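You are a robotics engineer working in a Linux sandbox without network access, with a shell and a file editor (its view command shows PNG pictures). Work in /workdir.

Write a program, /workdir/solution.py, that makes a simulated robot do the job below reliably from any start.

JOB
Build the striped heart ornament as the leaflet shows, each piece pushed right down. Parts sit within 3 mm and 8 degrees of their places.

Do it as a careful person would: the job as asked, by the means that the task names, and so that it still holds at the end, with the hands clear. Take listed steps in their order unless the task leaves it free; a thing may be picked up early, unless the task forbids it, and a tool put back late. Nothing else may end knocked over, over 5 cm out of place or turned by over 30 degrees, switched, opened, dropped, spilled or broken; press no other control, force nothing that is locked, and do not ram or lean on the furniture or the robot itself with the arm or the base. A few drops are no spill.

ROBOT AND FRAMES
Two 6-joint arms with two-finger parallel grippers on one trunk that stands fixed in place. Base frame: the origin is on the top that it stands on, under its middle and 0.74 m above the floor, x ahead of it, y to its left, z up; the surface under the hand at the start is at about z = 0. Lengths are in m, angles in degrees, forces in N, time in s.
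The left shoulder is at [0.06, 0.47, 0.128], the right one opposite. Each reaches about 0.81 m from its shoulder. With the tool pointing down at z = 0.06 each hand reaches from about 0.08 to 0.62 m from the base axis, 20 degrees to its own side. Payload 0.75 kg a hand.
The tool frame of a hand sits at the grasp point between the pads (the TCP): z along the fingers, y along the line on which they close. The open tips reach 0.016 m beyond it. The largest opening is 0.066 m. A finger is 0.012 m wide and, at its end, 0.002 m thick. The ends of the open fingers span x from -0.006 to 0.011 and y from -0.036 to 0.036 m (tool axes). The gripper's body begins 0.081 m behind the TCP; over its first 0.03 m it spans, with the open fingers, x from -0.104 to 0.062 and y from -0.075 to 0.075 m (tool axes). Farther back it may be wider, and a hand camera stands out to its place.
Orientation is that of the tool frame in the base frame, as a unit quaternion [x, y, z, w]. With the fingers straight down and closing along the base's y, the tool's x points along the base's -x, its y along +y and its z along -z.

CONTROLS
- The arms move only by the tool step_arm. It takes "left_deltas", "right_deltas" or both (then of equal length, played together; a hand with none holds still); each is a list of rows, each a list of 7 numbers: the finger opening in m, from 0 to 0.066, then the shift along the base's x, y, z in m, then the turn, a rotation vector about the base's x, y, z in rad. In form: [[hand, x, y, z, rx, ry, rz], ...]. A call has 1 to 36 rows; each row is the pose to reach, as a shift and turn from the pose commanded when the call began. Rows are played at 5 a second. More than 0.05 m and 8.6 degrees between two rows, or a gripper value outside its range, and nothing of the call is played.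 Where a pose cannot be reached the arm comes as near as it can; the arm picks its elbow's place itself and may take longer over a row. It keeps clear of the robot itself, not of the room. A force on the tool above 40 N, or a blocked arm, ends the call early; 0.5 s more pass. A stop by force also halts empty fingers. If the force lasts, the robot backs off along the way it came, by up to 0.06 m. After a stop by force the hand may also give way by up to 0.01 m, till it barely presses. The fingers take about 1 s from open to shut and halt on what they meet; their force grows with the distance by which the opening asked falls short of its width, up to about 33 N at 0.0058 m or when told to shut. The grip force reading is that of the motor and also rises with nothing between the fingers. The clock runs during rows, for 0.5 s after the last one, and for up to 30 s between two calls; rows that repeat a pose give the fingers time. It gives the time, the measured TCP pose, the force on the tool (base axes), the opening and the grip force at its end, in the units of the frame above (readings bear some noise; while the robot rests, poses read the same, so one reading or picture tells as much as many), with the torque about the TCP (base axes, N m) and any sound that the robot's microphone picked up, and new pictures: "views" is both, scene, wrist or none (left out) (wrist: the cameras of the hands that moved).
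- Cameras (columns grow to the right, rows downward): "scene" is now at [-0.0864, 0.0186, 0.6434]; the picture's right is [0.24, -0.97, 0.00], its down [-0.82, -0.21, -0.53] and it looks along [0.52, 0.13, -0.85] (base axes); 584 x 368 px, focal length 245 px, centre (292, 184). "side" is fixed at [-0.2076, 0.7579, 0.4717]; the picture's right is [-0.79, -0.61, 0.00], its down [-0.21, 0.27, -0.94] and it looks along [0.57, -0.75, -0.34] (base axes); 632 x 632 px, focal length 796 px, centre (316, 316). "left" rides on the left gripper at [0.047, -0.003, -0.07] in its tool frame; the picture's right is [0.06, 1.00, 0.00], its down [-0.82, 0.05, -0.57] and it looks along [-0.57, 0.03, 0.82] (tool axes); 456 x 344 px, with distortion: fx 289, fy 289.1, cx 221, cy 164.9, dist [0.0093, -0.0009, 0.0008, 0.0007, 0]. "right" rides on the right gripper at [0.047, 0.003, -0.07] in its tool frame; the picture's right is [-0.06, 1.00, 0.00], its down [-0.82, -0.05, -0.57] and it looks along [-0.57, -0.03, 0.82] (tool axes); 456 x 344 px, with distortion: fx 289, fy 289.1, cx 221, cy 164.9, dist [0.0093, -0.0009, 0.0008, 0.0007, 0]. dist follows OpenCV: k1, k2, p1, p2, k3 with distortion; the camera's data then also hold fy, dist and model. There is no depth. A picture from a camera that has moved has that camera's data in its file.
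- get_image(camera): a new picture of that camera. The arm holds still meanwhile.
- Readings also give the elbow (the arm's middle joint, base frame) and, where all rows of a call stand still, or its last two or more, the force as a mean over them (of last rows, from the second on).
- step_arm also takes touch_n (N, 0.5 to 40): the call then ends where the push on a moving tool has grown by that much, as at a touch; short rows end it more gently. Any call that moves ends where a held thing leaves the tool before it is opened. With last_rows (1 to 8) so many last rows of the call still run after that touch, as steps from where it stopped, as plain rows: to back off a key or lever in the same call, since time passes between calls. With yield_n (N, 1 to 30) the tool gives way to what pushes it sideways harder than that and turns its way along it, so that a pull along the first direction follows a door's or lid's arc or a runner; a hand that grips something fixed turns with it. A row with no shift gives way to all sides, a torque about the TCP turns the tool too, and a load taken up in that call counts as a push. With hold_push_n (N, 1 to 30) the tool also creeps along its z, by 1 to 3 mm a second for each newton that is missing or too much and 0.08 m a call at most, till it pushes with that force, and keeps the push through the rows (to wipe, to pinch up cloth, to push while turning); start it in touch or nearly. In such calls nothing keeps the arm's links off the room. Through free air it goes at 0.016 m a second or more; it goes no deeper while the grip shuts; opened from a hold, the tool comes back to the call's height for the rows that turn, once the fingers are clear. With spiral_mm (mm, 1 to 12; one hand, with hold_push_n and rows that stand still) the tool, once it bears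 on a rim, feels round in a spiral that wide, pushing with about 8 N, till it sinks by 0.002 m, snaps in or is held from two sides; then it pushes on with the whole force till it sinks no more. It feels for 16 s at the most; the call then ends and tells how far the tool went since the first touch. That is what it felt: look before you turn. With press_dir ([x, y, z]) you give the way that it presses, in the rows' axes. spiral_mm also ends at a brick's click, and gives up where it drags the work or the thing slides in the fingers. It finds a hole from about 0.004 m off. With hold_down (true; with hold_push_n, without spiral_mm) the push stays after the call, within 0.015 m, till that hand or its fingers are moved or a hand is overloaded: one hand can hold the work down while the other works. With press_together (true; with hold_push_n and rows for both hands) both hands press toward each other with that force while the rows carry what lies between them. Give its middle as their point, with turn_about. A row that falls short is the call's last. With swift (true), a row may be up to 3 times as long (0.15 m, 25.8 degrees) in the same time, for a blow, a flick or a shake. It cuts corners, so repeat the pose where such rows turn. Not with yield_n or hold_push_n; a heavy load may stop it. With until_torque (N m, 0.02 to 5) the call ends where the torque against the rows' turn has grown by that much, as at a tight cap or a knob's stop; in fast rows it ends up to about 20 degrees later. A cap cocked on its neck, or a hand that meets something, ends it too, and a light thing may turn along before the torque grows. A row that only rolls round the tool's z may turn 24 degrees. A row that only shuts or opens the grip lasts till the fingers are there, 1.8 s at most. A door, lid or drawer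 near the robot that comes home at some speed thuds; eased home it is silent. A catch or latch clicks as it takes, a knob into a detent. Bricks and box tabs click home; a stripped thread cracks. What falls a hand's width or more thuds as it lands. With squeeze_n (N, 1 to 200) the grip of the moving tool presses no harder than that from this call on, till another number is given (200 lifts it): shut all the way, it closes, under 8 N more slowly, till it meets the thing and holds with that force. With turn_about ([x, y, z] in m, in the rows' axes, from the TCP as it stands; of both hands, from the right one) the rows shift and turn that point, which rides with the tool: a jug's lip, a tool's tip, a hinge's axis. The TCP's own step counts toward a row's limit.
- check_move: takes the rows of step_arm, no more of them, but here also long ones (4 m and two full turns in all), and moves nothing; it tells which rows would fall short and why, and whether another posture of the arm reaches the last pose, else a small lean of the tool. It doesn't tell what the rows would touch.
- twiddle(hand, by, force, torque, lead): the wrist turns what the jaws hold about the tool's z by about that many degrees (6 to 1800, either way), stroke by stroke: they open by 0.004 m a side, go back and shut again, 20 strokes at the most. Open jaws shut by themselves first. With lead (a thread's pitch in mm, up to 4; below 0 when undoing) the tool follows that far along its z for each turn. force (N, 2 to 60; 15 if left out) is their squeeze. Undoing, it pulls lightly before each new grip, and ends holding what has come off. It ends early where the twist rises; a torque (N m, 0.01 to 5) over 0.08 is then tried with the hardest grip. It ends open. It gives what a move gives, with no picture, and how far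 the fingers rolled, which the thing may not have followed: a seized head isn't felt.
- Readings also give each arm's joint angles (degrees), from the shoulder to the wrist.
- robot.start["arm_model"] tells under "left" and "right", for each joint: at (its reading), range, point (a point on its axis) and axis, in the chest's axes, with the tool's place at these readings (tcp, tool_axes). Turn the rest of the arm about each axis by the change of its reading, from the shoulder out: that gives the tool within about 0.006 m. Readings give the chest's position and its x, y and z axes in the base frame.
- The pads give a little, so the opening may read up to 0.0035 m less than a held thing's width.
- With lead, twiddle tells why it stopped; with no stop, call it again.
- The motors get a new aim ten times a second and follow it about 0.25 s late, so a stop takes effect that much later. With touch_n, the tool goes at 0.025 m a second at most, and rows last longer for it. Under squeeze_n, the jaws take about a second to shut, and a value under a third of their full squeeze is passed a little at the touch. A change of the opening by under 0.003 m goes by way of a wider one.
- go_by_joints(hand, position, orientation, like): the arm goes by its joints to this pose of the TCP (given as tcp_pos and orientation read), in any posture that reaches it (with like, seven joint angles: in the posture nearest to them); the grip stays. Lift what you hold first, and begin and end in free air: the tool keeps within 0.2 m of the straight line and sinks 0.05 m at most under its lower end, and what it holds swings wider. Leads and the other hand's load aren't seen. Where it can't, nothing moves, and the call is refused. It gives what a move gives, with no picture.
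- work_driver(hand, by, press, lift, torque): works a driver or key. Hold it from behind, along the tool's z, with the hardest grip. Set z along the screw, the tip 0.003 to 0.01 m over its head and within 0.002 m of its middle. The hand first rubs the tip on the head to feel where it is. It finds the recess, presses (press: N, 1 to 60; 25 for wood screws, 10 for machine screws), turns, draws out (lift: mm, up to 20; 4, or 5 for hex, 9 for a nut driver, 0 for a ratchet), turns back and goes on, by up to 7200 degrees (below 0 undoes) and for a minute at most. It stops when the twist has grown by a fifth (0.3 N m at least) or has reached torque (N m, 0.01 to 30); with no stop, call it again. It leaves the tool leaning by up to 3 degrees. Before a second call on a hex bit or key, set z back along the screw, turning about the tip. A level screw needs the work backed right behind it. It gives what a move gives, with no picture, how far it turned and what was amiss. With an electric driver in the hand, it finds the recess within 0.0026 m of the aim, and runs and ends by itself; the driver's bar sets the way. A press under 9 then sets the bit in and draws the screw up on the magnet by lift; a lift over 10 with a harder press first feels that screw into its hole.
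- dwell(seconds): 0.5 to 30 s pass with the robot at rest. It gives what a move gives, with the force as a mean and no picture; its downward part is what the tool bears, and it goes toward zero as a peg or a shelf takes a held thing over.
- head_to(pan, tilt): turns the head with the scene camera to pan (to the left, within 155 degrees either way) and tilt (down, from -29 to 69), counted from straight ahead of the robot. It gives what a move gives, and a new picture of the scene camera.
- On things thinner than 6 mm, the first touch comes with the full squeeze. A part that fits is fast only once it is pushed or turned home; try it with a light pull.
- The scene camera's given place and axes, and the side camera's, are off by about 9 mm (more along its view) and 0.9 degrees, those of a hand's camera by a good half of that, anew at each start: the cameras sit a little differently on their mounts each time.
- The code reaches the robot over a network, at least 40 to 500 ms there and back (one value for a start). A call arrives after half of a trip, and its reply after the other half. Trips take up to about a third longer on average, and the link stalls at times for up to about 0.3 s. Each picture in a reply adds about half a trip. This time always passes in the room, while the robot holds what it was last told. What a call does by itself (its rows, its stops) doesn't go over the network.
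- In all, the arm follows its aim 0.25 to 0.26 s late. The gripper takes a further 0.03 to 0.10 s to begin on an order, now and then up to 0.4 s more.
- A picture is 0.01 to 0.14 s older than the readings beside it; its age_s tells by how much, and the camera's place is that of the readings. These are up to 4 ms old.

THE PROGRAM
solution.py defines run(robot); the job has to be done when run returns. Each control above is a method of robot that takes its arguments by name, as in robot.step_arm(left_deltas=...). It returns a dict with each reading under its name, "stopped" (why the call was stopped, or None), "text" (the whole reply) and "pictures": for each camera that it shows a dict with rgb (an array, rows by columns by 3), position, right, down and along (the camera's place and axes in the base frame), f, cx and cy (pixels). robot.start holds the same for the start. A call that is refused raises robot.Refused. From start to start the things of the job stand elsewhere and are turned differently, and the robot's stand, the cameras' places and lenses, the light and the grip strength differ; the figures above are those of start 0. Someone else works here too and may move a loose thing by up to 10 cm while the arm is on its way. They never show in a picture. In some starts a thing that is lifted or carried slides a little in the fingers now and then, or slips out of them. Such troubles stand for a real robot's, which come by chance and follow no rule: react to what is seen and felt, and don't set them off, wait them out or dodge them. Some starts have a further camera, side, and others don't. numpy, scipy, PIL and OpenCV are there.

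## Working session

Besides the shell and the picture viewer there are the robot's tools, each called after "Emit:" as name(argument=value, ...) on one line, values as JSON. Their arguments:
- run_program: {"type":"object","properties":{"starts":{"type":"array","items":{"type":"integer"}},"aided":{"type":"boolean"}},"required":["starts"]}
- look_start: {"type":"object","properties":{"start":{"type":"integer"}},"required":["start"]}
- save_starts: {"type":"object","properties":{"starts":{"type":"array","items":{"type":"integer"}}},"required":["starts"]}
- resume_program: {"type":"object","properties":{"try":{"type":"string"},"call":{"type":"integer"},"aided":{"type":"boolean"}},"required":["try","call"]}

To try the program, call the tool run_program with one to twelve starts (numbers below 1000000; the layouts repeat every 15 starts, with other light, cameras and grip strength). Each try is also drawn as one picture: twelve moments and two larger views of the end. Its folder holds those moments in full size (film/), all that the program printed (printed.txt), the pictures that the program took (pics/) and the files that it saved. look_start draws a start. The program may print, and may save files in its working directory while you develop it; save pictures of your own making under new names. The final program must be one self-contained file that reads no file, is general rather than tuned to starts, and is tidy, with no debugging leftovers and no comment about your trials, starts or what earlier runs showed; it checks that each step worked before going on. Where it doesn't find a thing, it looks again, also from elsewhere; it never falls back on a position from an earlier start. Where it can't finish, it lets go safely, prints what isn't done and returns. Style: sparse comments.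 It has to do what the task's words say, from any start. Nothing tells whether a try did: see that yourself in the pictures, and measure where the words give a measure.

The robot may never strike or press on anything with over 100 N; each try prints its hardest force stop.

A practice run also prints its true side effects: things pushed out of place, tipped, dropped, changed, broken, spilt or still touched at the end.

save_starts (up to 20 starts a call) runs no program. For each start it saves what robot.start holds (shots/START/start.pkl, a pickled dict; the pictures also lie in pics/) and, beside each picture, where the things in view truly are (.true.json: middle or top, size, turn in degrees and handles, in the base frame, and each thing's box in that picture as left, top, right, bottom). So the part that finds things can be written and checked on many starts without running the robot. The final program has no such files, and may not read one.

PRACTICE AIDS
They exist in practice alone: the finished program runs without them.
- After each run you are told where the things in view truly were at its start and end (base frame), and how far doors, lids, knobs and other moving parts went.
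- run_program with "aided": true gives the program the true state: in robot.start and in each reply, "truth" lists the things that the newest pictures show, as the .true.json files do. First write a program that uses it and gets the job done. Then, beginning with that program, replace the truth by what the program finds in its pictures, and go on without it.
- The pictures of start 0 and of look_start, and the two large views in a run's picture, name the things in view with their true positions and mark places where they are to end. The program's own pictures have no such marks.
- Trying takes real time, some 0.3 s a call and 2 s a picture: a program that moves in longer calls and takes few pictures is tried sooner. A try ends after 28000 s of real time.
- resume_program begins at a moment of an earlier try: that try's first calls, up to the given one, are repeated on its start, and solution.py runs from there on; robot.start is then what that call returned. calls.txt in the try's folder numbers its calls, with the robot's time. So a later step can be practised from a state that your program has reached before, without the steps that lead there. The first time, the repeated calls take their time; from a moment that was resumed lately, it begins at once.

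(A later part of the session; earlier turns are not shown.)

```bash
cd /workdir; cat src/i_job.py
```

```text
# ---------------------------------------------------------------- building

GRIPPED = spread(2, 0.4, 2, 0.6, 3, 0.6)
CREEP = spread(0.3, 0.05, 0.3, 0.1, 0.4, 0.1)
LEAN = spread(0.15, 0.15, 0.1, 0.7, 0.7, 1.2)
SEATED = spread(0.5, 0.5, 0.15, 0.4, 0.4, 2)
UNCHECKED = spread(0.7, 0.7, 1, 0.7, 0.7, 2)
AIMS = np.array([[0, 0, 0], [0, 0, 0], [1.3, 0, 0], [-1.3, 0, 0], [0, 1.3, 0], [0, -1.3, 0]]) * MM
TOLERANCE = 2 * MM


class Builder(Scout):
    def planner(self, piece):
        return Planner(self.world, piece, self.base, self.board)

    def sight(self, piece, views):
        """Follows a piece that is about to be gripped, or was just let go."""
        sighting, expected = self.world.see(views)[piece], piece.pose
        if sighting.count > 20 and quality(sighting) < LIKELY:
            if quality(self.world.choose(views, piece, [expected], LOOSE)) < LIKELY + 0.1:
                piece.pose = expected
                if not piece.hand:
                    self.world.lose(piece)
                    raise Setback(f"the {piece.name} is not where it was")

    def grasp(self, piece, hand, twin, grip, opening, way):
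        """Comes in by the shifts of the way, from the last to the first, and shuts the fingers on the piece."""
        arms, world, (near, far) = self.arms, self.world, way

        def target(step):
            return shift(*step) @ world.pose(piece) @ twin @ grip.pose

        world.loosen(piece, 0.2 * LOOSE)
        planned = target(far)
        views = arms.travel(hand, planned, opening=opening)
        for step in ((near + far) / 2, near, near / 3, 0 * near, 0 * near, 0 * near):
            self.sight(piece, views)
            if distance(planned, target(far)) > 0.012 or angle_between(planned, target(far)) > 12:
                raise Setback(f"the {piece.name} has shifted")
            views = arms.straight(hand, target(step), step=0.01 if step.any() else 0.004)
            if distance(world.tool(hand), target(0 * near)) < 2 * MM:
                break
        grasp = inv(world.pose(piece) @ twin) @ world.tool(hand)
        arms.grip(hand, 0)
        if not -6 * MM < world.readings[hand].opening - grip.width < 3 * MM:
            arms.grip(hand, opening)
            if not piece.hand:
                world.lose(piece)
            arms.straight(hand, *[shift(*step) @ world.tool(hand) for step in way], views="none")
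            raise Setback(f"the fingers missed the {piece.name}")
        # the fingers centre and square the piece
        slide = twist_of(inv(grip.pose @ PAD) @ grasp @ PAD) * [1, 0, 1, 0, 1, 0]
        held = PAD @ inv(grip.pose @ PAD @ nudge(slide))
        world.put(piece, held, GRIPPED, hand, inv(held) @ PAD)
        piece.width = grip.width

    def feel(self, piece, views, shaken=False):
        """Follows the piece in the hand, which may have slid."""
        world, pad = self.world, inv(piece.pose) @ PAD
        world.loosen(piece, 0.5 * GRIPPED if shaken else CREEP, pad)
        if quality(world.see(views)[piece]) < SURE + 0.1:
            world.choose(views, piece, [piece.pose] + world.slides(views, piece), GRIPPED, pad, favour=0.07)

    def pick(self, piece):
        threaded = self.seat_under(piece, piece.pose) is not None
        plan = self.planner(piece).pick(0.028 + threaded * piece.stroke)
        piece.lifts += 1
        if plan is None:
            self.world.lose(piece)
            raise Setback(f"the {piece.name} cannot be gripped where it lies")
        self.arms.park(OTHER[plan.hand])
        self.grasp(piece, *plan)
        tool = self.world.tool(plan.hand)
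        self.arms.rise(plan.hand, plan.way[0][2] + 0.01, "none")
        self.feel(piece, self.arms.straight(plan.hand, shift(*plan.way[1]) @ tool), shaken=True)

    def carry(self, piece, pose, head=False):
        views = self.arms.travel(piece.hand, pose @ inv(piece.pose))
        self.feel(piece, views + (self.arms.picture("scene") if head else []), shaken=True)

    def bring(self, piece, pose):
        self.feel(piece, self.arms.straight(piece.hand, pose @ inv(piece.pose)))

    def let_go(self, piece, opening):
        hand = piece.hand
        self.world.put(piece, self.world.pose(piece), 0.4 * LOOSE)
        self.arms.grip(hand, opening)

    def set_down(self, piece, pose, opening, way):
        hand, (near, far) = piece.hand, way
        self.carry(piece, shift(*far) @ pose)
        for step in (near, near / 3):
            self.bring(piece, shift(*step) @ pose)
        self.press(piece, pose[2, 3] - 0.012, 3 * MM)
        self.let_go(piece, opening)
        self.sight(piece, self.arms.straight(hand, *[shift(*step) @ self.world.tool(hand) for step in way]))

    def hand_over(self, piece, meeting):
        giver, taker, width = piece.hand, OTHER[piece.hand], piece.width
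        self.carry(piece, meeting.place)
        self.bring(piece, meeting.place)
        back = -(meeting.place @ meeting.twin @ meeting.grip.pose)[:3, 2]
        self.grasp(piece, taker, meeting.twin, meeting.grip, meeting.grip.width + PLAY, (0.035 * back, 0.09 * back))
        self.arms.grip(giver, width + 0.012)
        self.arms.straight(giver, self.world.tool(giver) @ shift(z=-0.07), views="none")
        self.arms.park(giver)
        self.feel(piece, self.arms.picture(taker), shaken=True)

    def height(self, piece):
        return self.world.pose(piece)[2, 3]

    def press(self, piece, lowest, push=5 * MM):
        """Lowers the held piece till the soft arm lags by the push, eases off, and tells whether it was stopped."""
        lag = 0
        while lag < push and self.height(piece) > lowest:
            before = self.height(piece)
            self.arms.rise(piece.hand, -3 * MM)
            sunk = before - self.height(piece)
            lag = lag + 3 * MM - sunk if sunk < 2 * MM else 0
        if lag >= push:
            self.feel(piece, self.arms.rise(piece.hand, lag))
        return lag >= push

    def mouth(self, piece, seat):
        """The piece's pose as it meets its support."""
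        support = piece.support
        relative = seat if support is self.base else inv(support.seat) @ seat
        return support.pose @ shift(z=piece.stroke) @ relative

    def enter(self, piece, seat, aim):
        """Steers the piece down onto its support and a little way on; tells whether it went on."""
        def miss():
            return apply(self.mouth(piece, seat), piece.sole + aim) - apply(self.world.pose(piece), piece.sole)

        for height in (0.022, 0.014):
            self.bring(piece, shift(z=height) @ self.mouth(piece, seat))
        for height in (0.009, 0.006, 0.0045, 0.0035, 0.003, 0.003, 0.003):
            sole = apply(self.world.pose(piece), piece.sole)
            self.feel(piece, self.arms.steer(piece.hand, sole, np.r_[miss()[:2], min(miss()[2] + height, 0)]))
            if angle_between(self.world.pose(piece), self.mouth(piece, seat)) > 5:
                return False
            if miss()[2] > -6 * MM and norm(miss()[:2]) < 0.6 * MM:
                break
        stopped = self.press(piece, self.mouth(piece, seat)[2, 3] - 6.5 * MM, 6.5 * MM)
        if not stopped:
            self.feel(piece, self.arms.picture(piece.hand))
        return miss()[2] > 5 * MM

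    def slide_home(self, piece, seat):
        hand, home = piece.hand, self.base.pose @ seat
        while self.height(piece) - home[2, 3] > 7 * MM:
            before = self.height(piece) - home[2, 3]
            left = max(before - 0.02, 4 * MM)
            self.arms.straight(hand, shift(z=left) @ home @ inv(piece.pose), step=0.004)
            if self.height(piece) - home[2, 3] > (before + left) / 2 + MM:
                break
        self.press(piece, home[2, 3] - 0.012)
        return self.height(piece) - home[2, 3] < 4 * MM

    def unsettle(self, deviations=SEATED):
        """Allows for what a touch may have done to the parts that are in."""
        for piece in self.pieces:
            if piece is self.dowel and piece.seat is not None:
                self.world.loosen(piece, LEAN, shift(*piece.sole))
            elif piece.seat is not None:
                relative = inv(piece.support.seat) @ piece.seat
                swing = np.clip((heading(inv(piece.support.pose) @ piece.pose) + 90) % 180 - 90, -6, 6)
                self.world.put_on(piece, piece.support, relative @ turn("z", swing), deviations, shift(*piece.sole))

    def count_in(self, piece, seat):
        piece.seat = seat
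        if piece is self.dowel:
            self.world.put_on(piece, self.base, seat, LEAN, shift(*piece.sole))
        self.unsettle()

    def release(self, piece, seat):
        """Lets go of a seated piece; a top piece first pulls the stack upright, as the dowel has play."""
        hand, home = piece.hand, self.base.pose @ seat
        for _ in range(5 if piece in self.pieces[-3:] else 0):
            offset = (home - self.world.pose(piece))[:3, 3] * [1, 1, 0]
            if norm(offset) < 0.7 * MM:
                break
            self.world.see(self.arms.steer(hand, self.world.pose(piece)[:3, 3], offset))
        self.let_go(piece, piece.width + PLAY)
        self.count_in(piece, seat)
        self.arms.rise(hand, piece.stroke + 0.03, "none")

    def insert(self, piece, goal):
        arms, world, hand = self.arms, self.world, piece.hand
        held = piece.pose @ inv(goal.twin)
        world.put(piece, held, 0.5 * GRIPPED, hand, inv(held) @ PAD)
        above = shift(z=0.035) @ self.mouth(piece, goal.seat)
        tool = above @ inv(piece.pose)
        back, aside = -unit(tool[:3, 2] * [1, 1, 0]), tool[:3, 1] * -np.sign(tool[0, 1])
        self.carry(piece, shift(*0.035 * (back + aside)) @ above, head=True)
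        for aim in AIMS:
            if angle_between(piece.pose, held) > 6 or distance(piece.pose, held) > 8 * MM:
                return
            self.bring(piece, above)
            entered = self.enter(piece, goal.seat, aim)
            self.unsettle()
            if entered and self.slide_home(piece, goal.seat):
                break
            self.withdraw(piece)
        else:
            piece.balked = True
            raise Setback(f"the {piece.name} does not go on")
        self.release(piece, goal.seat)
        views = arms.travel(hand, shift(*0.02 * back) @ shift(z=0.04 - 0.7 * piece.sole[2]) @ tool)
        if quality(world.see(views + arms.picture("scene"))[piece]) < 0.45:
            self.count_out(piece)

    def count_out(self, piece):
        piece.seat = None
        self.world.lose(piece)
        raise Setback(f"the {piece.name} is not on its seat")

    def withdraw(self, piece):
        """Lifts a held piece straight off its support, if it is on it."""
        seat = self.seat_under(piece, self.world.pose(piece))
        for _ in range(0 if seat is None else 3):
            height = self.height(piece) - self.mouth(piece, seat)[2, 3]
            if height < 0.012:
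                self.arms.rise(piece.hand, 0.04 - height, "none")
        self.feel(piece, self.arms.picture(piece.hand) + self.arms.picture("scene"), shaken=True)

    def fetch(self, piece):
        self.review(piece)
        seat = self.seat_under(piece, piece.pose)
        if seat is not None and distance(piece.pose, self.base.pose @ seat) < 4 * MM and any(
                angle_between(piece.pose @ twin, self.base.pose @ seat) < 16 for twin in piece.shape.twins):
            self.count_in(piece, seat)
            self.push_down(piece)
        else:
            self.pick(piece)

    def deliver(self, piece):
        self.arms.park(OTHER[piece.hand])
        planner, grip = self.planner(piece), Grip(inv(piece.pose), piece.width)
        goal, balked, piece.balked = planner.goal(piece.hand, grip, margin=0), piece.balked, False
        if goal.cost < 16 * piece.lifts and not balked:
            return self.insert(piece, goal)
        spot = planner.spot(piece.hand, grip, piece.shape.rests[:1] if piece is not self.dowel else [])
        meeting = None if spot else planner.meeting(piece.hand, grip)[1]
        if meeting:
            return self.hand_over(piece, meeting)
        spot = spot or planner.spot(piece.hand, grip, piece.shape.rests[piece is self.dowel:])
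        if spot:
            return self.set_down(piece, *spot)
        piece.lifts += 1
        raise Setback(f"no better grip on the {piece.name} is to be had")

    def push_down(self, piece):
        """Takes hold of a piece on its seat again, to press and centre it."""
        seat, piece.seat = piece.seat, None
        plan = self.planner(piece).pick(0.028 + piece.stroke)
        piece.seat = seat
        if plan:
            self.arms.park(OTHER[plan.hand])
            piece.seat = None
            self.grasp(piece, *plan)
            self.feel(piece, self.arms.picture(plan.hand))
            self.press(piece, (self.base.pose @ seat)[2, 3] - 0.012)
            self.release(piece, seat)

    def inspect(self):
        """How far each piece is from its place, as both hands see it."""
        middle = apply(self.base.pose, np.array([0, 0, 0.11]))
        self.unsettle(UNCHECKED)
        views = [view for hand in HANDS for view in self.close_views(middle, 0.32, 0.55, [hand])] + self.overview()
        self.unsettle(UNCHECKED)
        sightings = self.world.see(views)
        for lobe in self.pieces[-2:]:
            if quality(sightings[lobe]) < LIKELY:
                self.count_out(lobe)
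        return {piece: distance(piece.pose, self.base.pose @ piece.seat) for piece in self.pieces}

    def recover(self):
        for hand in HANDS:
            if not self.arms.held(hand) and not self.arms.opening[hand]:
                self.arms.grip(hand, max(self.world.readings[hand].opening + 0.012, 0.03))
        for piece in filter(None, map(self.arms.held, HANDS)):
            self.withdraw(piece)

    def build(self):
        """Works till the ornament is whole or patience runs out; returns what is not done."""
        setbacks, touch_ups, troubled = 0, 0, False
        while setbacks < 30 and max(piece.lifts for piece in self.pieces) < 12:
            piece = next((piece for piece in self.pieces if piece.seat is None), None)
            try:
                if troubled:
                    self.recover()
                troubled = False
                if self.board.pose is None:
                    self.survey()
                elif piece:
                    self.deliver(piece) if piece.hand else self.fetch(piece)
                else:
                    errors = self.inspect()
                    if max(errors.values()) < TOLERANCE or touch_ups == 4:
                        return [f"the {piece.name} is {error / MM:.0f} mm off"
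                                for piece, error in errors.items() if error > 3 * MM]
                    touch_ups += 1
                    self.push_down(max(self.pieces[-2:], key=errors.get))
            except Setback:
                setbacks, troubled = setbacks + 1, True
        missing = [f"the {piece.name} is not in place" for piece in self.pieces if piece.seat is None]
        return missing or ["the ornament could not be checked"]

    def clear_away(self, hand):
        piece = self.arms.held(hand)
        if piece:
            self.withdraw(piece)
            rests = piece.shape.rests[piece is self.dowel:]
            spot = self.planner(piece).spot(hand, Grip(inv(piece.pose), piece.width), rests)
            if spot:
                self.set_down(piece, *spot)
            else:
                self.arms.park(hand)
                self.press(piece, 0, 3 * MM)
                self.let_go(piece, WIDE)
        self.arms.park(hand)


def run(robot):
    builder = Builder(robot)
    for fault in builder.build():
        print("Not done:", fault)
    for hand in HANDS * 2:
        try:
            builder.clear_away(hand)
        except Setback as reason:
            print(f"The {hand} hand is not clear: {reason}")
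```

```bash
cd /workdir; cat dev/build.py dev/log.py dev/ed.py; ls runs; kill 3103
```

```text
import glob,sys
src='\n\n'.join(open(f).read() for f in sorted(glob.glob('/workdir/src/*.py')))
open('/workdir/dev/sol.py','w').write(src)
if len(sys.argv)>1:
    open('/workdir/solution.py','w').write(src+''.join('\n\n'+open(f'/workdir/dev/{n}.py').read() for n in sys.argv[1:] if n!='final'))
import os, pickle, time, traceback, functools
np.set_printoptions(precision=1,suppress=True,linewidth=250)
class Rec:
    def __init__(s,robot): s.robot=robot;s.start=robot.start;s.Refused=robot.Refused;s.n=0;s.f=open('log.pkl','wb') if 'replay' not in type(robot).__dict__ and type(robot).__name__!='Fake' else None;s.note('start',{},robot.start)
    def note(s,n,kw,r):
        s.last=r
        if s.f: pickle.dump((n,kw,{**r,'pictures':{c:{k:v for k,v in p.items() if k!='rgb'} for c,p in r.get('pictures',{}).items()}}),s.f);s.f.flush()
        for t in r.get('truth') or []:
            if 'oval' in t['name']: s.base=t
        x=[l[:150] for l in r.get('text','').split('\n') if l and not l.startswith(('left_','right_','chest','head','clock')) and 'joints allow' not in l and n=='step_arm']
        if x: LOG('   !',x)
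    def __getattr__(s,n):
        def f(**kw):
            if time.time()-DEV['t']>3000 or DEV.get('sb',0)>7: raise RuntimeError('dev limit')
            r=getattr(s.robot,n)(**kw);s.n+=1;s.note(n,kw,r);return r
        return f
DEV={}
def LOG(*a): print(DEV['r'].n if 'r' in DEV else 0,*a,file=DEV['f'],flush=True)
def short(t): return {'first red lobe':'r1','second red lobe':'r2'}.get(t.name,t.name[:2])
def truth_of(t):
    b=DEV['b'];r=DEV['r'];B=b.base.pose
    if t.pose is None or B is None: return ''
    G=shift(0,0,.025)@turn('z',90*np.sign(B[1,0]))@inv(B);T=G@b.world.pose(t);p=T[:3,3]
    o=f"{short(t)}{p*1e3} lean{T[:2,2]/DEG} yaw{heading(T)%180-90:.1f}"
    k={'spool':'wooden'}.get(t.name,t.colour+' heart' if t.colour else t.name)
    c=[x for x in r.last.get('truth') or [] if k in x['name']]
    if c and 'base' in r.__dict__:
        o0=np.r_[r.base['centre'][:2],0];x=min(c,key=lambda x:norm(x['centre']-o0-p));q=x['centre']-o0-[0,0,.006*(t.colour=='pink')]
        o+=f" T{np.round(q*1e3).astype(int)} t{x['tilt']} y{x['yaw']%180-90:.0f}"
    return o
def brief(x):
    if isinstance(x,Thing): return short(x)
    if isinstance(x,(str,bool,np.bool_,Sighting)) or x is None: return str(x) if not isinstance(x,Sighting) else f'{x.count:.0f}:{100*x.share:.0f}/{100*x.worst:.0f}'
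    if isinstance(x,(float,int)): return f'{x:.3f}'
    if isinstance(x,Grip): return f"{np.degrees(np.arcsin(-x.pose[0,2])):.0f}/{(x.pose@PAD)[:3,3]*1e3}"
    return ''
def trace(cls,name,after=False):
    g=getattr(cls,name)
    @functools.wraps(g)
    def f(s,*a,**k):
        if not after: LOG('==',name,*filter(None,map(brief,a)),f't={time.time()-DEV["t"]:.0f}')
        r=g(s,*a,**k)
        if after or isinstance(r,(bool,np.bool_)): LOG('  ',name,*filter(None,map(brief,a)),'->',brief(r),*[truth_of(t) for t in a if isinstance(t,Piece)])
        return r
    setattr(cls,name,f)
for n in ('find','tour','review'): trace(Scout,n)
for n in ('grasp','insert','enter','slide_home','set_down','hand_over','let_go','push_down','release','withdraw','inspect','recover'):
    if hasattr(Builder,n): trace(Builder,n)
trace(Scout,'identify',True);trace(World,'choose',True);trace(Builder,'press',True)
def _wrap():
    see,recal,send,init=World.see,World.recalibrate,Arms.send,Scout.__init__
    def see2(s,views,things=None,**k):
        r=see(s,views,things,**k)
        if not k:
            cur=[t for t in s.known() if t.hand] or [p for p in DEV['b'].pieces if p.seat is not None][-1:]+[p for p in DEV['b'].pieces if p.seat is None][:1]
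            LOG('  see',''.join(v.camera[0] for v in views),' '.join(short(t)+brief(x) for t,x in r.items() if x.count>10 and (t in cur or x.share<.7)),'|',*[truth_of(t) for t in cur])
        if 'hook' in DEV: DEV['hook'](s,views,r,k)
        return r
    def recal2(s,*a):
        r=recal(s,*a);LOG('recal',' '.join(short(t)+brief(x) for t,x in r.items()));return r
    def send2(s,hand,*a,**k):
        try: return send(s,hand,*a,**k)
        finally:
            t=s.held(hand)
            if t: LOG('    mv',truth_of(t),'F',np.array(DEV['r'].last[hand+'_force']).round(),'w',DEV['r'].last[hand+'_width'])
    def init2(s,robot): DEV['b']=s;init(s,robot)
    World.see,World.recalibrate,Arms.send,Scout.__init__=see2,recal2,send2,init2
    Setback.__init__=lambda s,m:(LOG('SETBACK',m),DEV.update(sb=DEV.get('sb',0)+1),Exception.__init__(s,m))[1]
_wrap();_run=run
def run(robot):
    DEV.update(f=open('log.txt','w'),t=time.time());DEV['r']=Rec(robot)
    try: _run(DEV['r'])
    except Exception: LOG('CRASH',traceback.format_exc());print('CRASH')
    LOG('END',f't={time.time()-DEV["t"]:.0f} cpu={time.process_time():.0f}',*['\n   '+truth_of(p) for p in DEV['b'].pieces])
import glob
def sub(a,b,f=None):
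    fs=[x for x in glob.glob('/workdir/src/*.py') if a in open(x).read()] if f is None else [f]
    assert len(fs)==1,(len(fs),a[:80]);s=open(fs[0]).read();assert s.count(a)==1,(s.count(a),a[:80]);open(fs[0],'w').write(s.replace(a,b))
002_start3
003_start3
004_start3
005_start3
006_start3
007_start3
008_start3
010_start0
010_start10
010_start12
010_start4
010_start8
011_start1
011_start2
012_start1
012_start2
013_start1
014_start1
014_start7
015_start1
015_start10
015_start12
015_start20
```

View /workdir/start0/pics/000_scene.png

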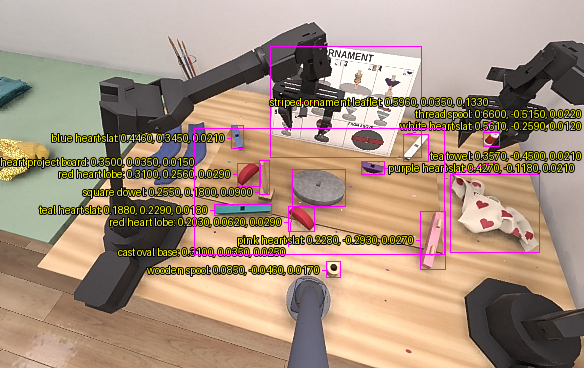

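```bash
cd /workdir; ls runs/015_start20; ls runs/015_start20/pics | wc -l; cat dev/replay.py dev/t4.py dev/tplan.py dev/dbg.py
```

```text
calls.txt
film
film.png
log.txt
pics
printed.txt
solution.py
630
"""python3 replay.py RUN [n1 n2 ...]: replays a run's replies through the present code; draws the fits after those calls -> v/m.png; log in dev/log.txt"""
from dbg import *
import sol
exec(open('/workdir/dev/log.py').read(),sol.__dict__)
def load(run):
    f=open(glob.glob(f'/workdir/runs/*{run}/log.pkl')[0],'rb');L=[]
    try:
        while True: L.append(pickle.load(f))
    except (EOFError,pickle.UnpicklingError): pass
    files={c:sorted(glob.glob(f'/workdir/runs/*{run}/pics/*_{c}.png'),key=lambda f:int(os.path.basename(f).split('_')[0])) for c in ('left','right','scene','side')}
    for _,_,r in L:
        for c in r['pictures']: r['pictures'][c]=Lazy(r['pictures'][c],file=files[c].pop(0))
    return L
class Lazy(dict):
    def __missing__(s,k):
        assert k=='rgb';return cv2.imread(s['file'])[...,::-1]
def pic(f): return Lazy(json.load(open(f[:-3]+'json')),file=f)
class FromPics:
    replay=True
    class Refused(Exception): pass
    def __init__(s,run,stop):
        s.start=pickle.load(open(f"/workdir/shots/{run.split('start')[1]}/start.pkl",'rb'));s.n=0;s.stop=stop
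        s.files=sorted(glob.glob(f'/workdir/runs/*{run}/pics/*.png'));s.files=[f for f in s.files if '/000_' not in f]
    def next(s,c):
        f=s.files.pop(0)
        if c not in f: raise Done(s.n)
        return {'pictures':{c:pic(f)},'stopped':None,'left_force':[0],'right_force':[0]}
    def tick(s):
        s.n+=1
        if s.n>s.stop: raise Done(s.n)
    def head_to(s,**k): s.tick();return s.next('scene')
    def get_image(s,camera): s.tick();return s.next(camera)
    def step_arm(s,views,**k):
        from scipy.spatial.transform import Rotation as Ro
        s.tick();(key,rows),=k.items();h=key.split('_')[0];row=rows[-1];T=sol.DEV['b'].world.readings[h].tool
        r=s.next(h) if views!='none' else {'stopped':None,h+'_force':[0]}
        cur=[p for p in sol.DEV['b'].pieces if p.seat is None][:1]
        r[h+'_tcp_pos']=T[:3,3]+row[1:4];r[h+'_orientation']=(Ro.from_rotvec(row[4:])*Ro.from_matrix(T[:3,:3])).as_quat();r[h+'_width']=row[0] or {'dowel':.011,'spool':.0288}.get(cur[0].name,.0213)
        return r
class Done(BaseException): pass
class Replay:
    replay=True
    class Refused(Exception): pass
    def __init__(s,L,stop): s.L=L;s.start=L[0][2];s.n=0;s.stop=stop
    def __getattr__(s,n):
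        def f(**kw):
            s.n+=1
            if s.n>=len(s.L) or s.n>s.stop or s.L[s.n][0]!=n or set(s.L[s.n][1])!=set(kw) or kw.get('views')!=s.L[s.n][1].get('views'): raise Done(s.n)
            return s.L[s.n][2]
        return f
def cached(run):
    path=f'/tmp/search_{run}.pkl';C=pickle.load(open(path,'rb')) if os.path.exists(path) and not os.environ.get('FRESH') else {};g=World.search
    def f(s,views,thing,st,area=BENCH,step=.002):
        key=(sol.DEV['r'].n,thing.name,len(st),st[0].round(2).tobytes(),(area*50).round().tobytes())
        if key not in C: C[key]=g(s,views,thing,st,area,step);pickle.dump(C,open(path,'wb'))
        return C[key]
    World.search=f
def play(run,stop,hook):
    cached(run);sol.DEV['hook']=hook
    try: sol.run(Replay(load(run),stop) if glob.glob(f'/workdir/runs/*{run}/log.pkl') else FromPics(run,stop))
    except Done as e: print('replay ended at',e)
if __name__=='__main__':
    N=list(map(int,sys.argv[2:]));ims=[];k=float(os.environ.get('K',1.3))
    def hook(w,views,r,opt):
        n=sol.DEV['r'].n
        if n in N and (not opt or os.environ.get('ALL')):
            for v in views[:2]:
                if v.camera!='scene': ims.append(draw(w,v,k,label=str(n)))
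                else: ims.append(draw(w,v,2*k)[int(2*k*60):int(2*k*232),int(2*k*170):int(2*k*398)])
    play(sys.argv[1],max(N,default=1e9),hook)
    if ims: mont(ims,'/workdir/v/m.png',int(4.1/k))
from replay import *
import cProfile,pstats
class Fake(FromPics):
    def step_arm(s,**k): raise Done()
    def get_image(s,**k): return s.sc
    def head_to(s,**k): s.sc=s.next('scene');return s.sc
run=sys.argv[1];F=Fake(run,99);Arms.park=lambda s,h:None
def tour(s):
    V=[]
    for h in HANDS: s.world.readings[h]=Reading(h,PARKED[h],.066)
    for h in HANDS:
        while F.files and h in F.files[0]: V+=s.world.take(F.next(h))
        s.world.readings[h]=Reading(h,PARKED[h],.066)
    return V
Scout.tour=tour
ov=Scout.overview
def overview(s,**k):
    for h in HANDS: s.world.readings[h]=Reading(h,PARKED[h],.066)
    return ov(s,**k)
Scout.overview=overview
def go():
    try: sol.run(F)
    except Done: pass
    b=sol.DEV['b']
    for t in (b.leaflet,b.board): print(sol.truth_of(t))
if len(sys.argv)>2: cProfile.run('go()','/tmp/p');pstats.Stats('/tmp/p').sort_stats('cumtime').print_stats('sol.py',16)
else: go()
print(open('log.txt').read())
from dbg import *
def true_world(s):
    st=pickle.load(open(f'../shots/{s}/start.pkl','rb'));tr={}
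    for c in ('scene','side','left','right'):
        for t in json.load(open(f'/workdir/shots/{s}/pics/000_{c}.true.json'))['things']: tr[(t['name'],tuple(t['centre']))]=t
    tr=[t for t in tr.values() if 'corners' not in t]
    base=Thing('base',BASE,'stone');board=Thing('board',BOARD);leaf=Thing('leaflet',LEAFLET);hold=Thing('holder',HOLDER);P=make_pieces(base)
    w=World([base,board,leaf,hold]+P,st);w.take(st);w.surveyed=True
    for t in [base]+P:
        k={'spool':'wooden'}.get(t.name,t.colour if 'slat' in t.name else t.name.split()[-1]);x=[x for x in tr if k in x['name']][0];tr.remove(x)
        R=turn('z',x['yaw'])@turn('x',90*(x['tilt']>45))
        if 0<x['tilt']<45: R=R@turn('y',-x['tilt']*np.sign(R[0,0])) if s else R@turn('x',x['tilt']*np.sign(R[0,1]))
        w.put(t,shift(*x['centre'][:2],x['foot_top_z'][0]-t.shape.foot(R))@R,LOOSE)
    y=base.pose[1,3];w.put(board,shift(.35,y)@turn('z',90),FLAT);w.put(leaf,shift(.4995,y),FLAT);w.put(hold,shift(.255,y+.145,.019),FLAT)
    for h in HANDS: w.readings[h]=Reading(h,PARKED[h],WIDE)
    return w,base,board,P
def desc(g):
    p=(g.pose@PAD)[:3,3]*1e3;return f"{np.degrees(np.arcsin(-g.pose[0,2])):.0f}/{p[0]:.0f}"
if __name__=='__main__':
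  for s in sys.argv[1:]:
    w,base,board,P=true_world(int(s));out=[];t0=time.time()
    for p in P:
        o=p.name[:2]+':';k=None
        for it in range(4):
            pl=Planner(w,p,base,board)
            if k is None:
                k=pl.pick(.028)
                if k is None: o+='NOPICK';break
                h,g=k.hand,k.grip;T=p.pose@k.twin@g.pose;o+=f"{h[0]}{desc(g)}g{1e3*pl.rooms[h].gap(T,k.opening,low=True):.0f}";T=shift(*k.way[1])@T
                if Room(w,h).route(PARKED[h],T,k.opening) is None: o+='NOROUTE0'
            G=pl.goal(h,g)
            if G.cost<np.inf:
                if pl.rooms[h].route(T,shift(z=p.stroke+.03)@base.pose@G.seat@G.twin@g.pose,g.width,p.shape.at(inv(g.pose))) is None: o+='NOROUTE'
                o+=f'c{G.cost:.0f}';break
            sp=pl.spot(h,g) if g.pose[2,2]<-.4 else None
            if sp: p.pose=sp[0];k=None;o+='>spot>';continue
            c,m=pl.meeting(h,g)
            if not m: o+='NOMEET';break
            h,g=OTHER[h],m.grip;T=m.place@m.twin@g.pose;o+=f'>meet{c:.0f}{(m.place[:3,3]*100).round()}>{desc(g)}'
        p.seat=G.seat if G.seat is not None else pl.seats[0];p.pose=base.pose@p.seat;out.append(o)
    print(s,*out,round(time.time()-t0),flush=True)
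import os;os.environ['OPENBLAS_NUM_THREADS']='1'
import sys;sys.path.insert(0,'/workdir')
from sol import *
import pickle,json,time,glob
from mont import mont
np.set_printoptions(precision=1,suppress=True,linewidth=200)
def draw(w,v,k=2,things=None,label=''):
    im=cv2.resize(np.ascontiguousarray(v.rgb[...,::-1]).astype(np.uint8),None,fx=k,fy=k,interpolation=cv2.INTER_CUBIC)
    fr=w.layout(v,w.mean)
    for t in things or w.known():
        l=w.outline(v,t,fr)
        if len(l.points)<2: continue
        m,f=v.edge_steps(l,t.colour,2)
        for p,ok in zip(l.pixels,f&(abs(m)<1.2)): cv2.circle(im,tuple(np.int32(((p+.5)*k-.5)*16)),12,(0,255,0) if ok else (0,0,255),-1,cv2.LINE_AA,4)
    cv2.putText(im,label,(4,16),0,.55,(0,255,255),2)
    return im
```

```bash
cd /workdir; grep -v "   mv\| see " runs/015_start10/log.txt | cut -c1-170 | head -70; echo; grep -n "SETBACK\|== find" runs/015_start1/log.txt runs/014_start7/log.txt runs/015_start12/log.txt runs/015_start20/log.txt | cut -c1-150
```

```text
3 == tour t=60
22 recal ba5037:95/93 pu643:98/97 bl1372:90/88 wh1953:66/28 te1603:98/96 pi1984:85/80 r11592:95/92 r2143:37/30
22    choose r2 -> 143:55/49 r2[  -8.  -465.8   55.8] lean[-2.3  5.8] yaw35.5 T[136  -7  29] t0 y0
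22    choose r2 -> 143:55/49 r2[  -8.  -465.5   55.2] lean[-2.  7.] yaw35.2 T[136  -7  29] t0 y0
22    identify r2 -> 0.520 r2[  -8.  -465.5   55.2] lean[-2.  7.] yaw35.2 T[136  -7  29] t0 y0
22    choose r2 -> 1554:93/90 r2[137.3  -6.6  28.1] lean[-0.9  0.1] yaw-0.3 T[136  -7  29] t0 y0
22    identify r2 -> 0.914 r2[137.3  -6.6  28.1] lean[-0.9  0.1] yaw-0.3 T[136  -7  29] t0 y0
22    choose wh -> 1563:88/81 wh[-143.   -60.9   10.8] lean[-57.2   3.2] yaw-3.2 T[-143  -60   11] t90 y-3
22    identify wh -> 0.847 wh[-143.   -60.9   10.8] lean[-57.2   3.2] yaw-3.2 T[-143  -60   11] t90 y-3
22    choose sp -> 1789:83/78 sp[  51.  -143.6   25.7] lean[-0.1 -0.2] yaw-88.3 T[  50 -143   26] t0 y-30
22    identify sp -> 0.806 sp[  51.  -143.6   25.7] lean[-0.1 -0.2] yaw-88.3 T[  50 -143   26] t0 y-30
22    choose do -> 415:75/69 do[330.1 576.2  93. ] lean[-6.4  1.1] yaw-62.7 T[-55 145  90] t0 y0
22    identify do -> 0.717 do[330.1 576.2  93. ] lean[-6.4  1.1] yaw-62.7 T[-55 145  90] t0 y0
22 recal ba5039:95/92 do294:90/90 sp1790:84/80 pu643:97/97 bl1370:90/87 wh1564:86/79 te1604:98/96 pi2003:83/79 r11592:95/92 r21567:92/88
22 == review do t=400
24 SETBACK the dowel cannot be gripped where it lies
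24 == recover t=426
24 == review do t=426
25 == find do t=428
28    choose do -> 368:41/31 do[312.6 220.6  41.6] lean[57.2  0.9] yaw12.7 T[-55 145  90] t0 y0
28    choose do -> 343:42/31 do[307.7 217.2  32. ] lean[57.3 -0.7] yaw-6.1 T[-55 145  90] t0 y0
28    identify do -> 0.362 do[307.7 217.2  32. ] lean[57.3 -0.7] yaw-6.1 T[-55 145  90] t0 y0
30    choose do -> 455:48/36 do[ 98.1 503.3   3.6] lean[52.8 22. ] yaw0.9 T[-55 145  90] t0 y0
30    identify do -> 0.000 do[ 98.1 503.3   3.6] lean[52.8 22. ] yaw0.9 T[-55 145  90] t0 y0
34    choose do -> 330:71/55 do[335.8 577.9  88.8] lean[-2.   2.6] yaw-27.6 T[-55 145  90] t0 y0
34    choose do -> 325:75/57 do[338.2 580.   86. ] lean[-2.3  2.4] yaw-26.2 T[-55 145  90] t0 y0
34    identify do -> 0.661 do[338.2 580.   86. ] lean[-2.3  2.4] yaw-26.2 T[-55 145  90] t0 y0
36    choose do -> 280:77/66 do[345.3 604.9 113.5] lean[-5.9 -1.4] yaw-26.5 T[-55 145  90] t0 y0
36    identify do -> 0.718 do[345.3 604.9 113.5] lean[-5.9 -1.4] yaw-26.5 T[-55 145  90] t0 y0
36 SETBACK the dowel cannot be gripped where it lies
36 == recover t=525
36 == review do t=525
38 == find do t=532
41    choose do -> 202:69/38 do[299.1 205.5   2.6] lean[57.3 -0.1] yaw13.4 T[-55 145  90] t0 y0
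41    identify do -> 0.000 do[299.1 205.5   2.6] lean[57.3 -0.1] yaw13.4 T[-55 145  90] t0 y0
44    choose do -> 420:61/33 do[-111.4 -283.6   16. ] lean[-0.6 57.3] yaw88.0 T[-55 145  90] t0 y0
44    choose do -> 420:61/35 do[-111.5 -284.7   15.7] lean[-1.  57.3] yaw86.8 T[-55 145  90] t0 y0
44    identify do -> 0.481 do[-111.5 -284.7   15.7] lean[-1.  57.3] yaw86.8 T[-55 145  90] t0 y0
49    choose do -> 352:67/62 do[342.2 606.7  47.5] lean[15.3 55.1] yaw37.8 T[-55 145  90] t0 y0
49    choose do -> 352:65/64 do[343.  607.5  45.2] lean[15.2 55.2] yaw54.9 T[-55 145  90] t0 y0
49    identify do -> 0.646 do[343.  607.5  45.2] lean[15.2 55.2] yaw54.9 T[-55 145  90] t0 y0
51    choose do -> 247:73/73 do[349.3 605.5 125.5] lean[1.3 8. ] yaw-36.6 T[-55 145  90] t0 y0
51    identify do -> 0.731 do[349.3 605.5 125.5] lean[1.3 8. ] yaw-36.6 T[-55 145  90] t0 y0
51 SETBACK the dowel cannot be gripped where it lies
51 == recover t=653
51 == review do t=653
53 == find do t=660
56    choose do -> 368:44/43 do[314.3 221.9  43.1] lean[57.3  0.7] yaw2.3 T[-55 145  90] t0 y0
56    choose do -> 352:47/46 do[299.9 219.5  35.4] lean[57.3  0.6] yaw3.0 T[-55 145  90] t0 y0
56    identify do -> 0.465 do[299.9 219.5  35.4] lean[57.3  0.6] yaw3.0 T[-55 145  90] t0 y0
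58    choose do -> 416:51/37 do[101.3 503.3   7.4] lean[51.7 24.7] yaw49.5 T[-55 145  90] t0 y0
58    choose do -> 416:51/37 do[101.4 502.6   7.4] lean[51.8 24.3] yaw62.0 T[-55 145  90] t0 y0
58    identify do -> 0.442 do[101.4 502.6   7.4] lean[51.8 24.3] yaw62.0 T[-55 145  90] t0 y0
62    choose do -> 366:69/67 do[348.6 594.8 107.7] lean[-0.1  2.2] yaw-38.6 T[-55 145  90] t0 y0
62    choose do -> 320:78/51 do[337.5 600.5  93.5] lean[-5.5 -1.9] yaw-21.5 T[-55 145  90] t0 y0
62    identify do -> 0.645 do[337.5 600.5  93.5] lean[-5.5 -1.9] yaw-21.5 T[-55 145  90] t0 y0
64    choose do -> 336:66/62 do[346.8 614.7  47.3] lean[19.4 53.9] yaw84.9 T[-55 145  90] t0 y0
64    choose do -> 348:88/46 do[359.6 615.4  48.1] lean[-20.3 -35.6] yaw-25.1 T[-55 145  90] t0 y0
64    identify do -> 0.000 do[359.6 615.4  48.1] lean[-20.3 -35.6] yaw-25.1 T[-55 145  90] t0 y0
64 == tour t=762
87    choose do -> 478:79/78 do[-55.6 145.1  91.2] lean[0.1 0.1] yaw-88.2 T[-55 145  90] t0 y0
87    identify do -> 0.784 do[-55.6 145.1  91.2] lean[0.1 0.1] yaw-88.2 T[-55 145  90] t0 y0
87 == grasp do left 50/[-2.  0.  0.] 0.032 t=1280
89    choose do -> 38:74/68 do[-53.3 143.5  91.6] lean[ 1.8 -0.9] yaw-89.6 T[-55 140  90] t4 y0
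90    choose do -> 204:27/21 do[-54.2 138.4  81.8] lean[-6.9 -5.1] yaw-89.5 T[-50 132  89] t11 y-1
90 SETBACK the dowel is not where it was
90 == recover t=1296
90 == review do t=1296
92 == find do t=1304
95    choose do -> 345:40/36 do[315.9 222.4  43.6] lean[57.3 -0.1] yaw4.5 T[-49 139  90] t7 y0

runs/015_start1/log.txt:294:237 SETBACK the teal slat is not where it was
runs/015_start1/log.txt:297:239 == find te t=1131
runs/015_start1/log.txt:452:347 SETBACK the second red lobe cannot be gripped where it lies
runs/015_start1/log.txt:455:348 == find r2 t=1528
runs/015_start1/log.txt:466:358 SETBACK the second red lobe cannot be gripped where it lies
runs/015_start1/log.txt:469:360 == find r2 t=1592
runs/015_start1/log.txt:480:370 SETBACK the second red lobe cannot be gripped where it lies
runs/015_start1/log.txt:483:372 == find r2 t=1658
runs/015_start1/log.txt:494:382 SETBACK the second red lobe cannot be gripped where it lies
runs/015_start1/log.txt:497:384 == find r2 t=1721
runs/015_start1/log.txt:508:394 SETBACK the second red lobe cannot be gripped where it lies
runs/015_start1/log.txt:511:396 == find r2 t=1790
runs/015_start1/log.txt:522:406 SETBACK the second red lobe cannot be gripped where it lies
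runs/015_start1/log.txt:525:408 == find r2 t=1854
runs/015_start1/log.txt:536:418 SETBACK the second red lobe cannot be gripped where it lies
runs/014_start7/log.txt:514:421 SETBACK the purple slat is not where it was
runs/014_start7/log.txt:516:423 == find pu t=1671
runs/014_start7/log.txt:703:564 SETBACK the pink slat is not where it was
runs/014_start7/log.txt:705:566 == find pi t=2129
runs/014_start7/log.txt:805:627 == find r2 t=2348
runs/014_start7/log.txt:860:690 == find r2 t=2643
```

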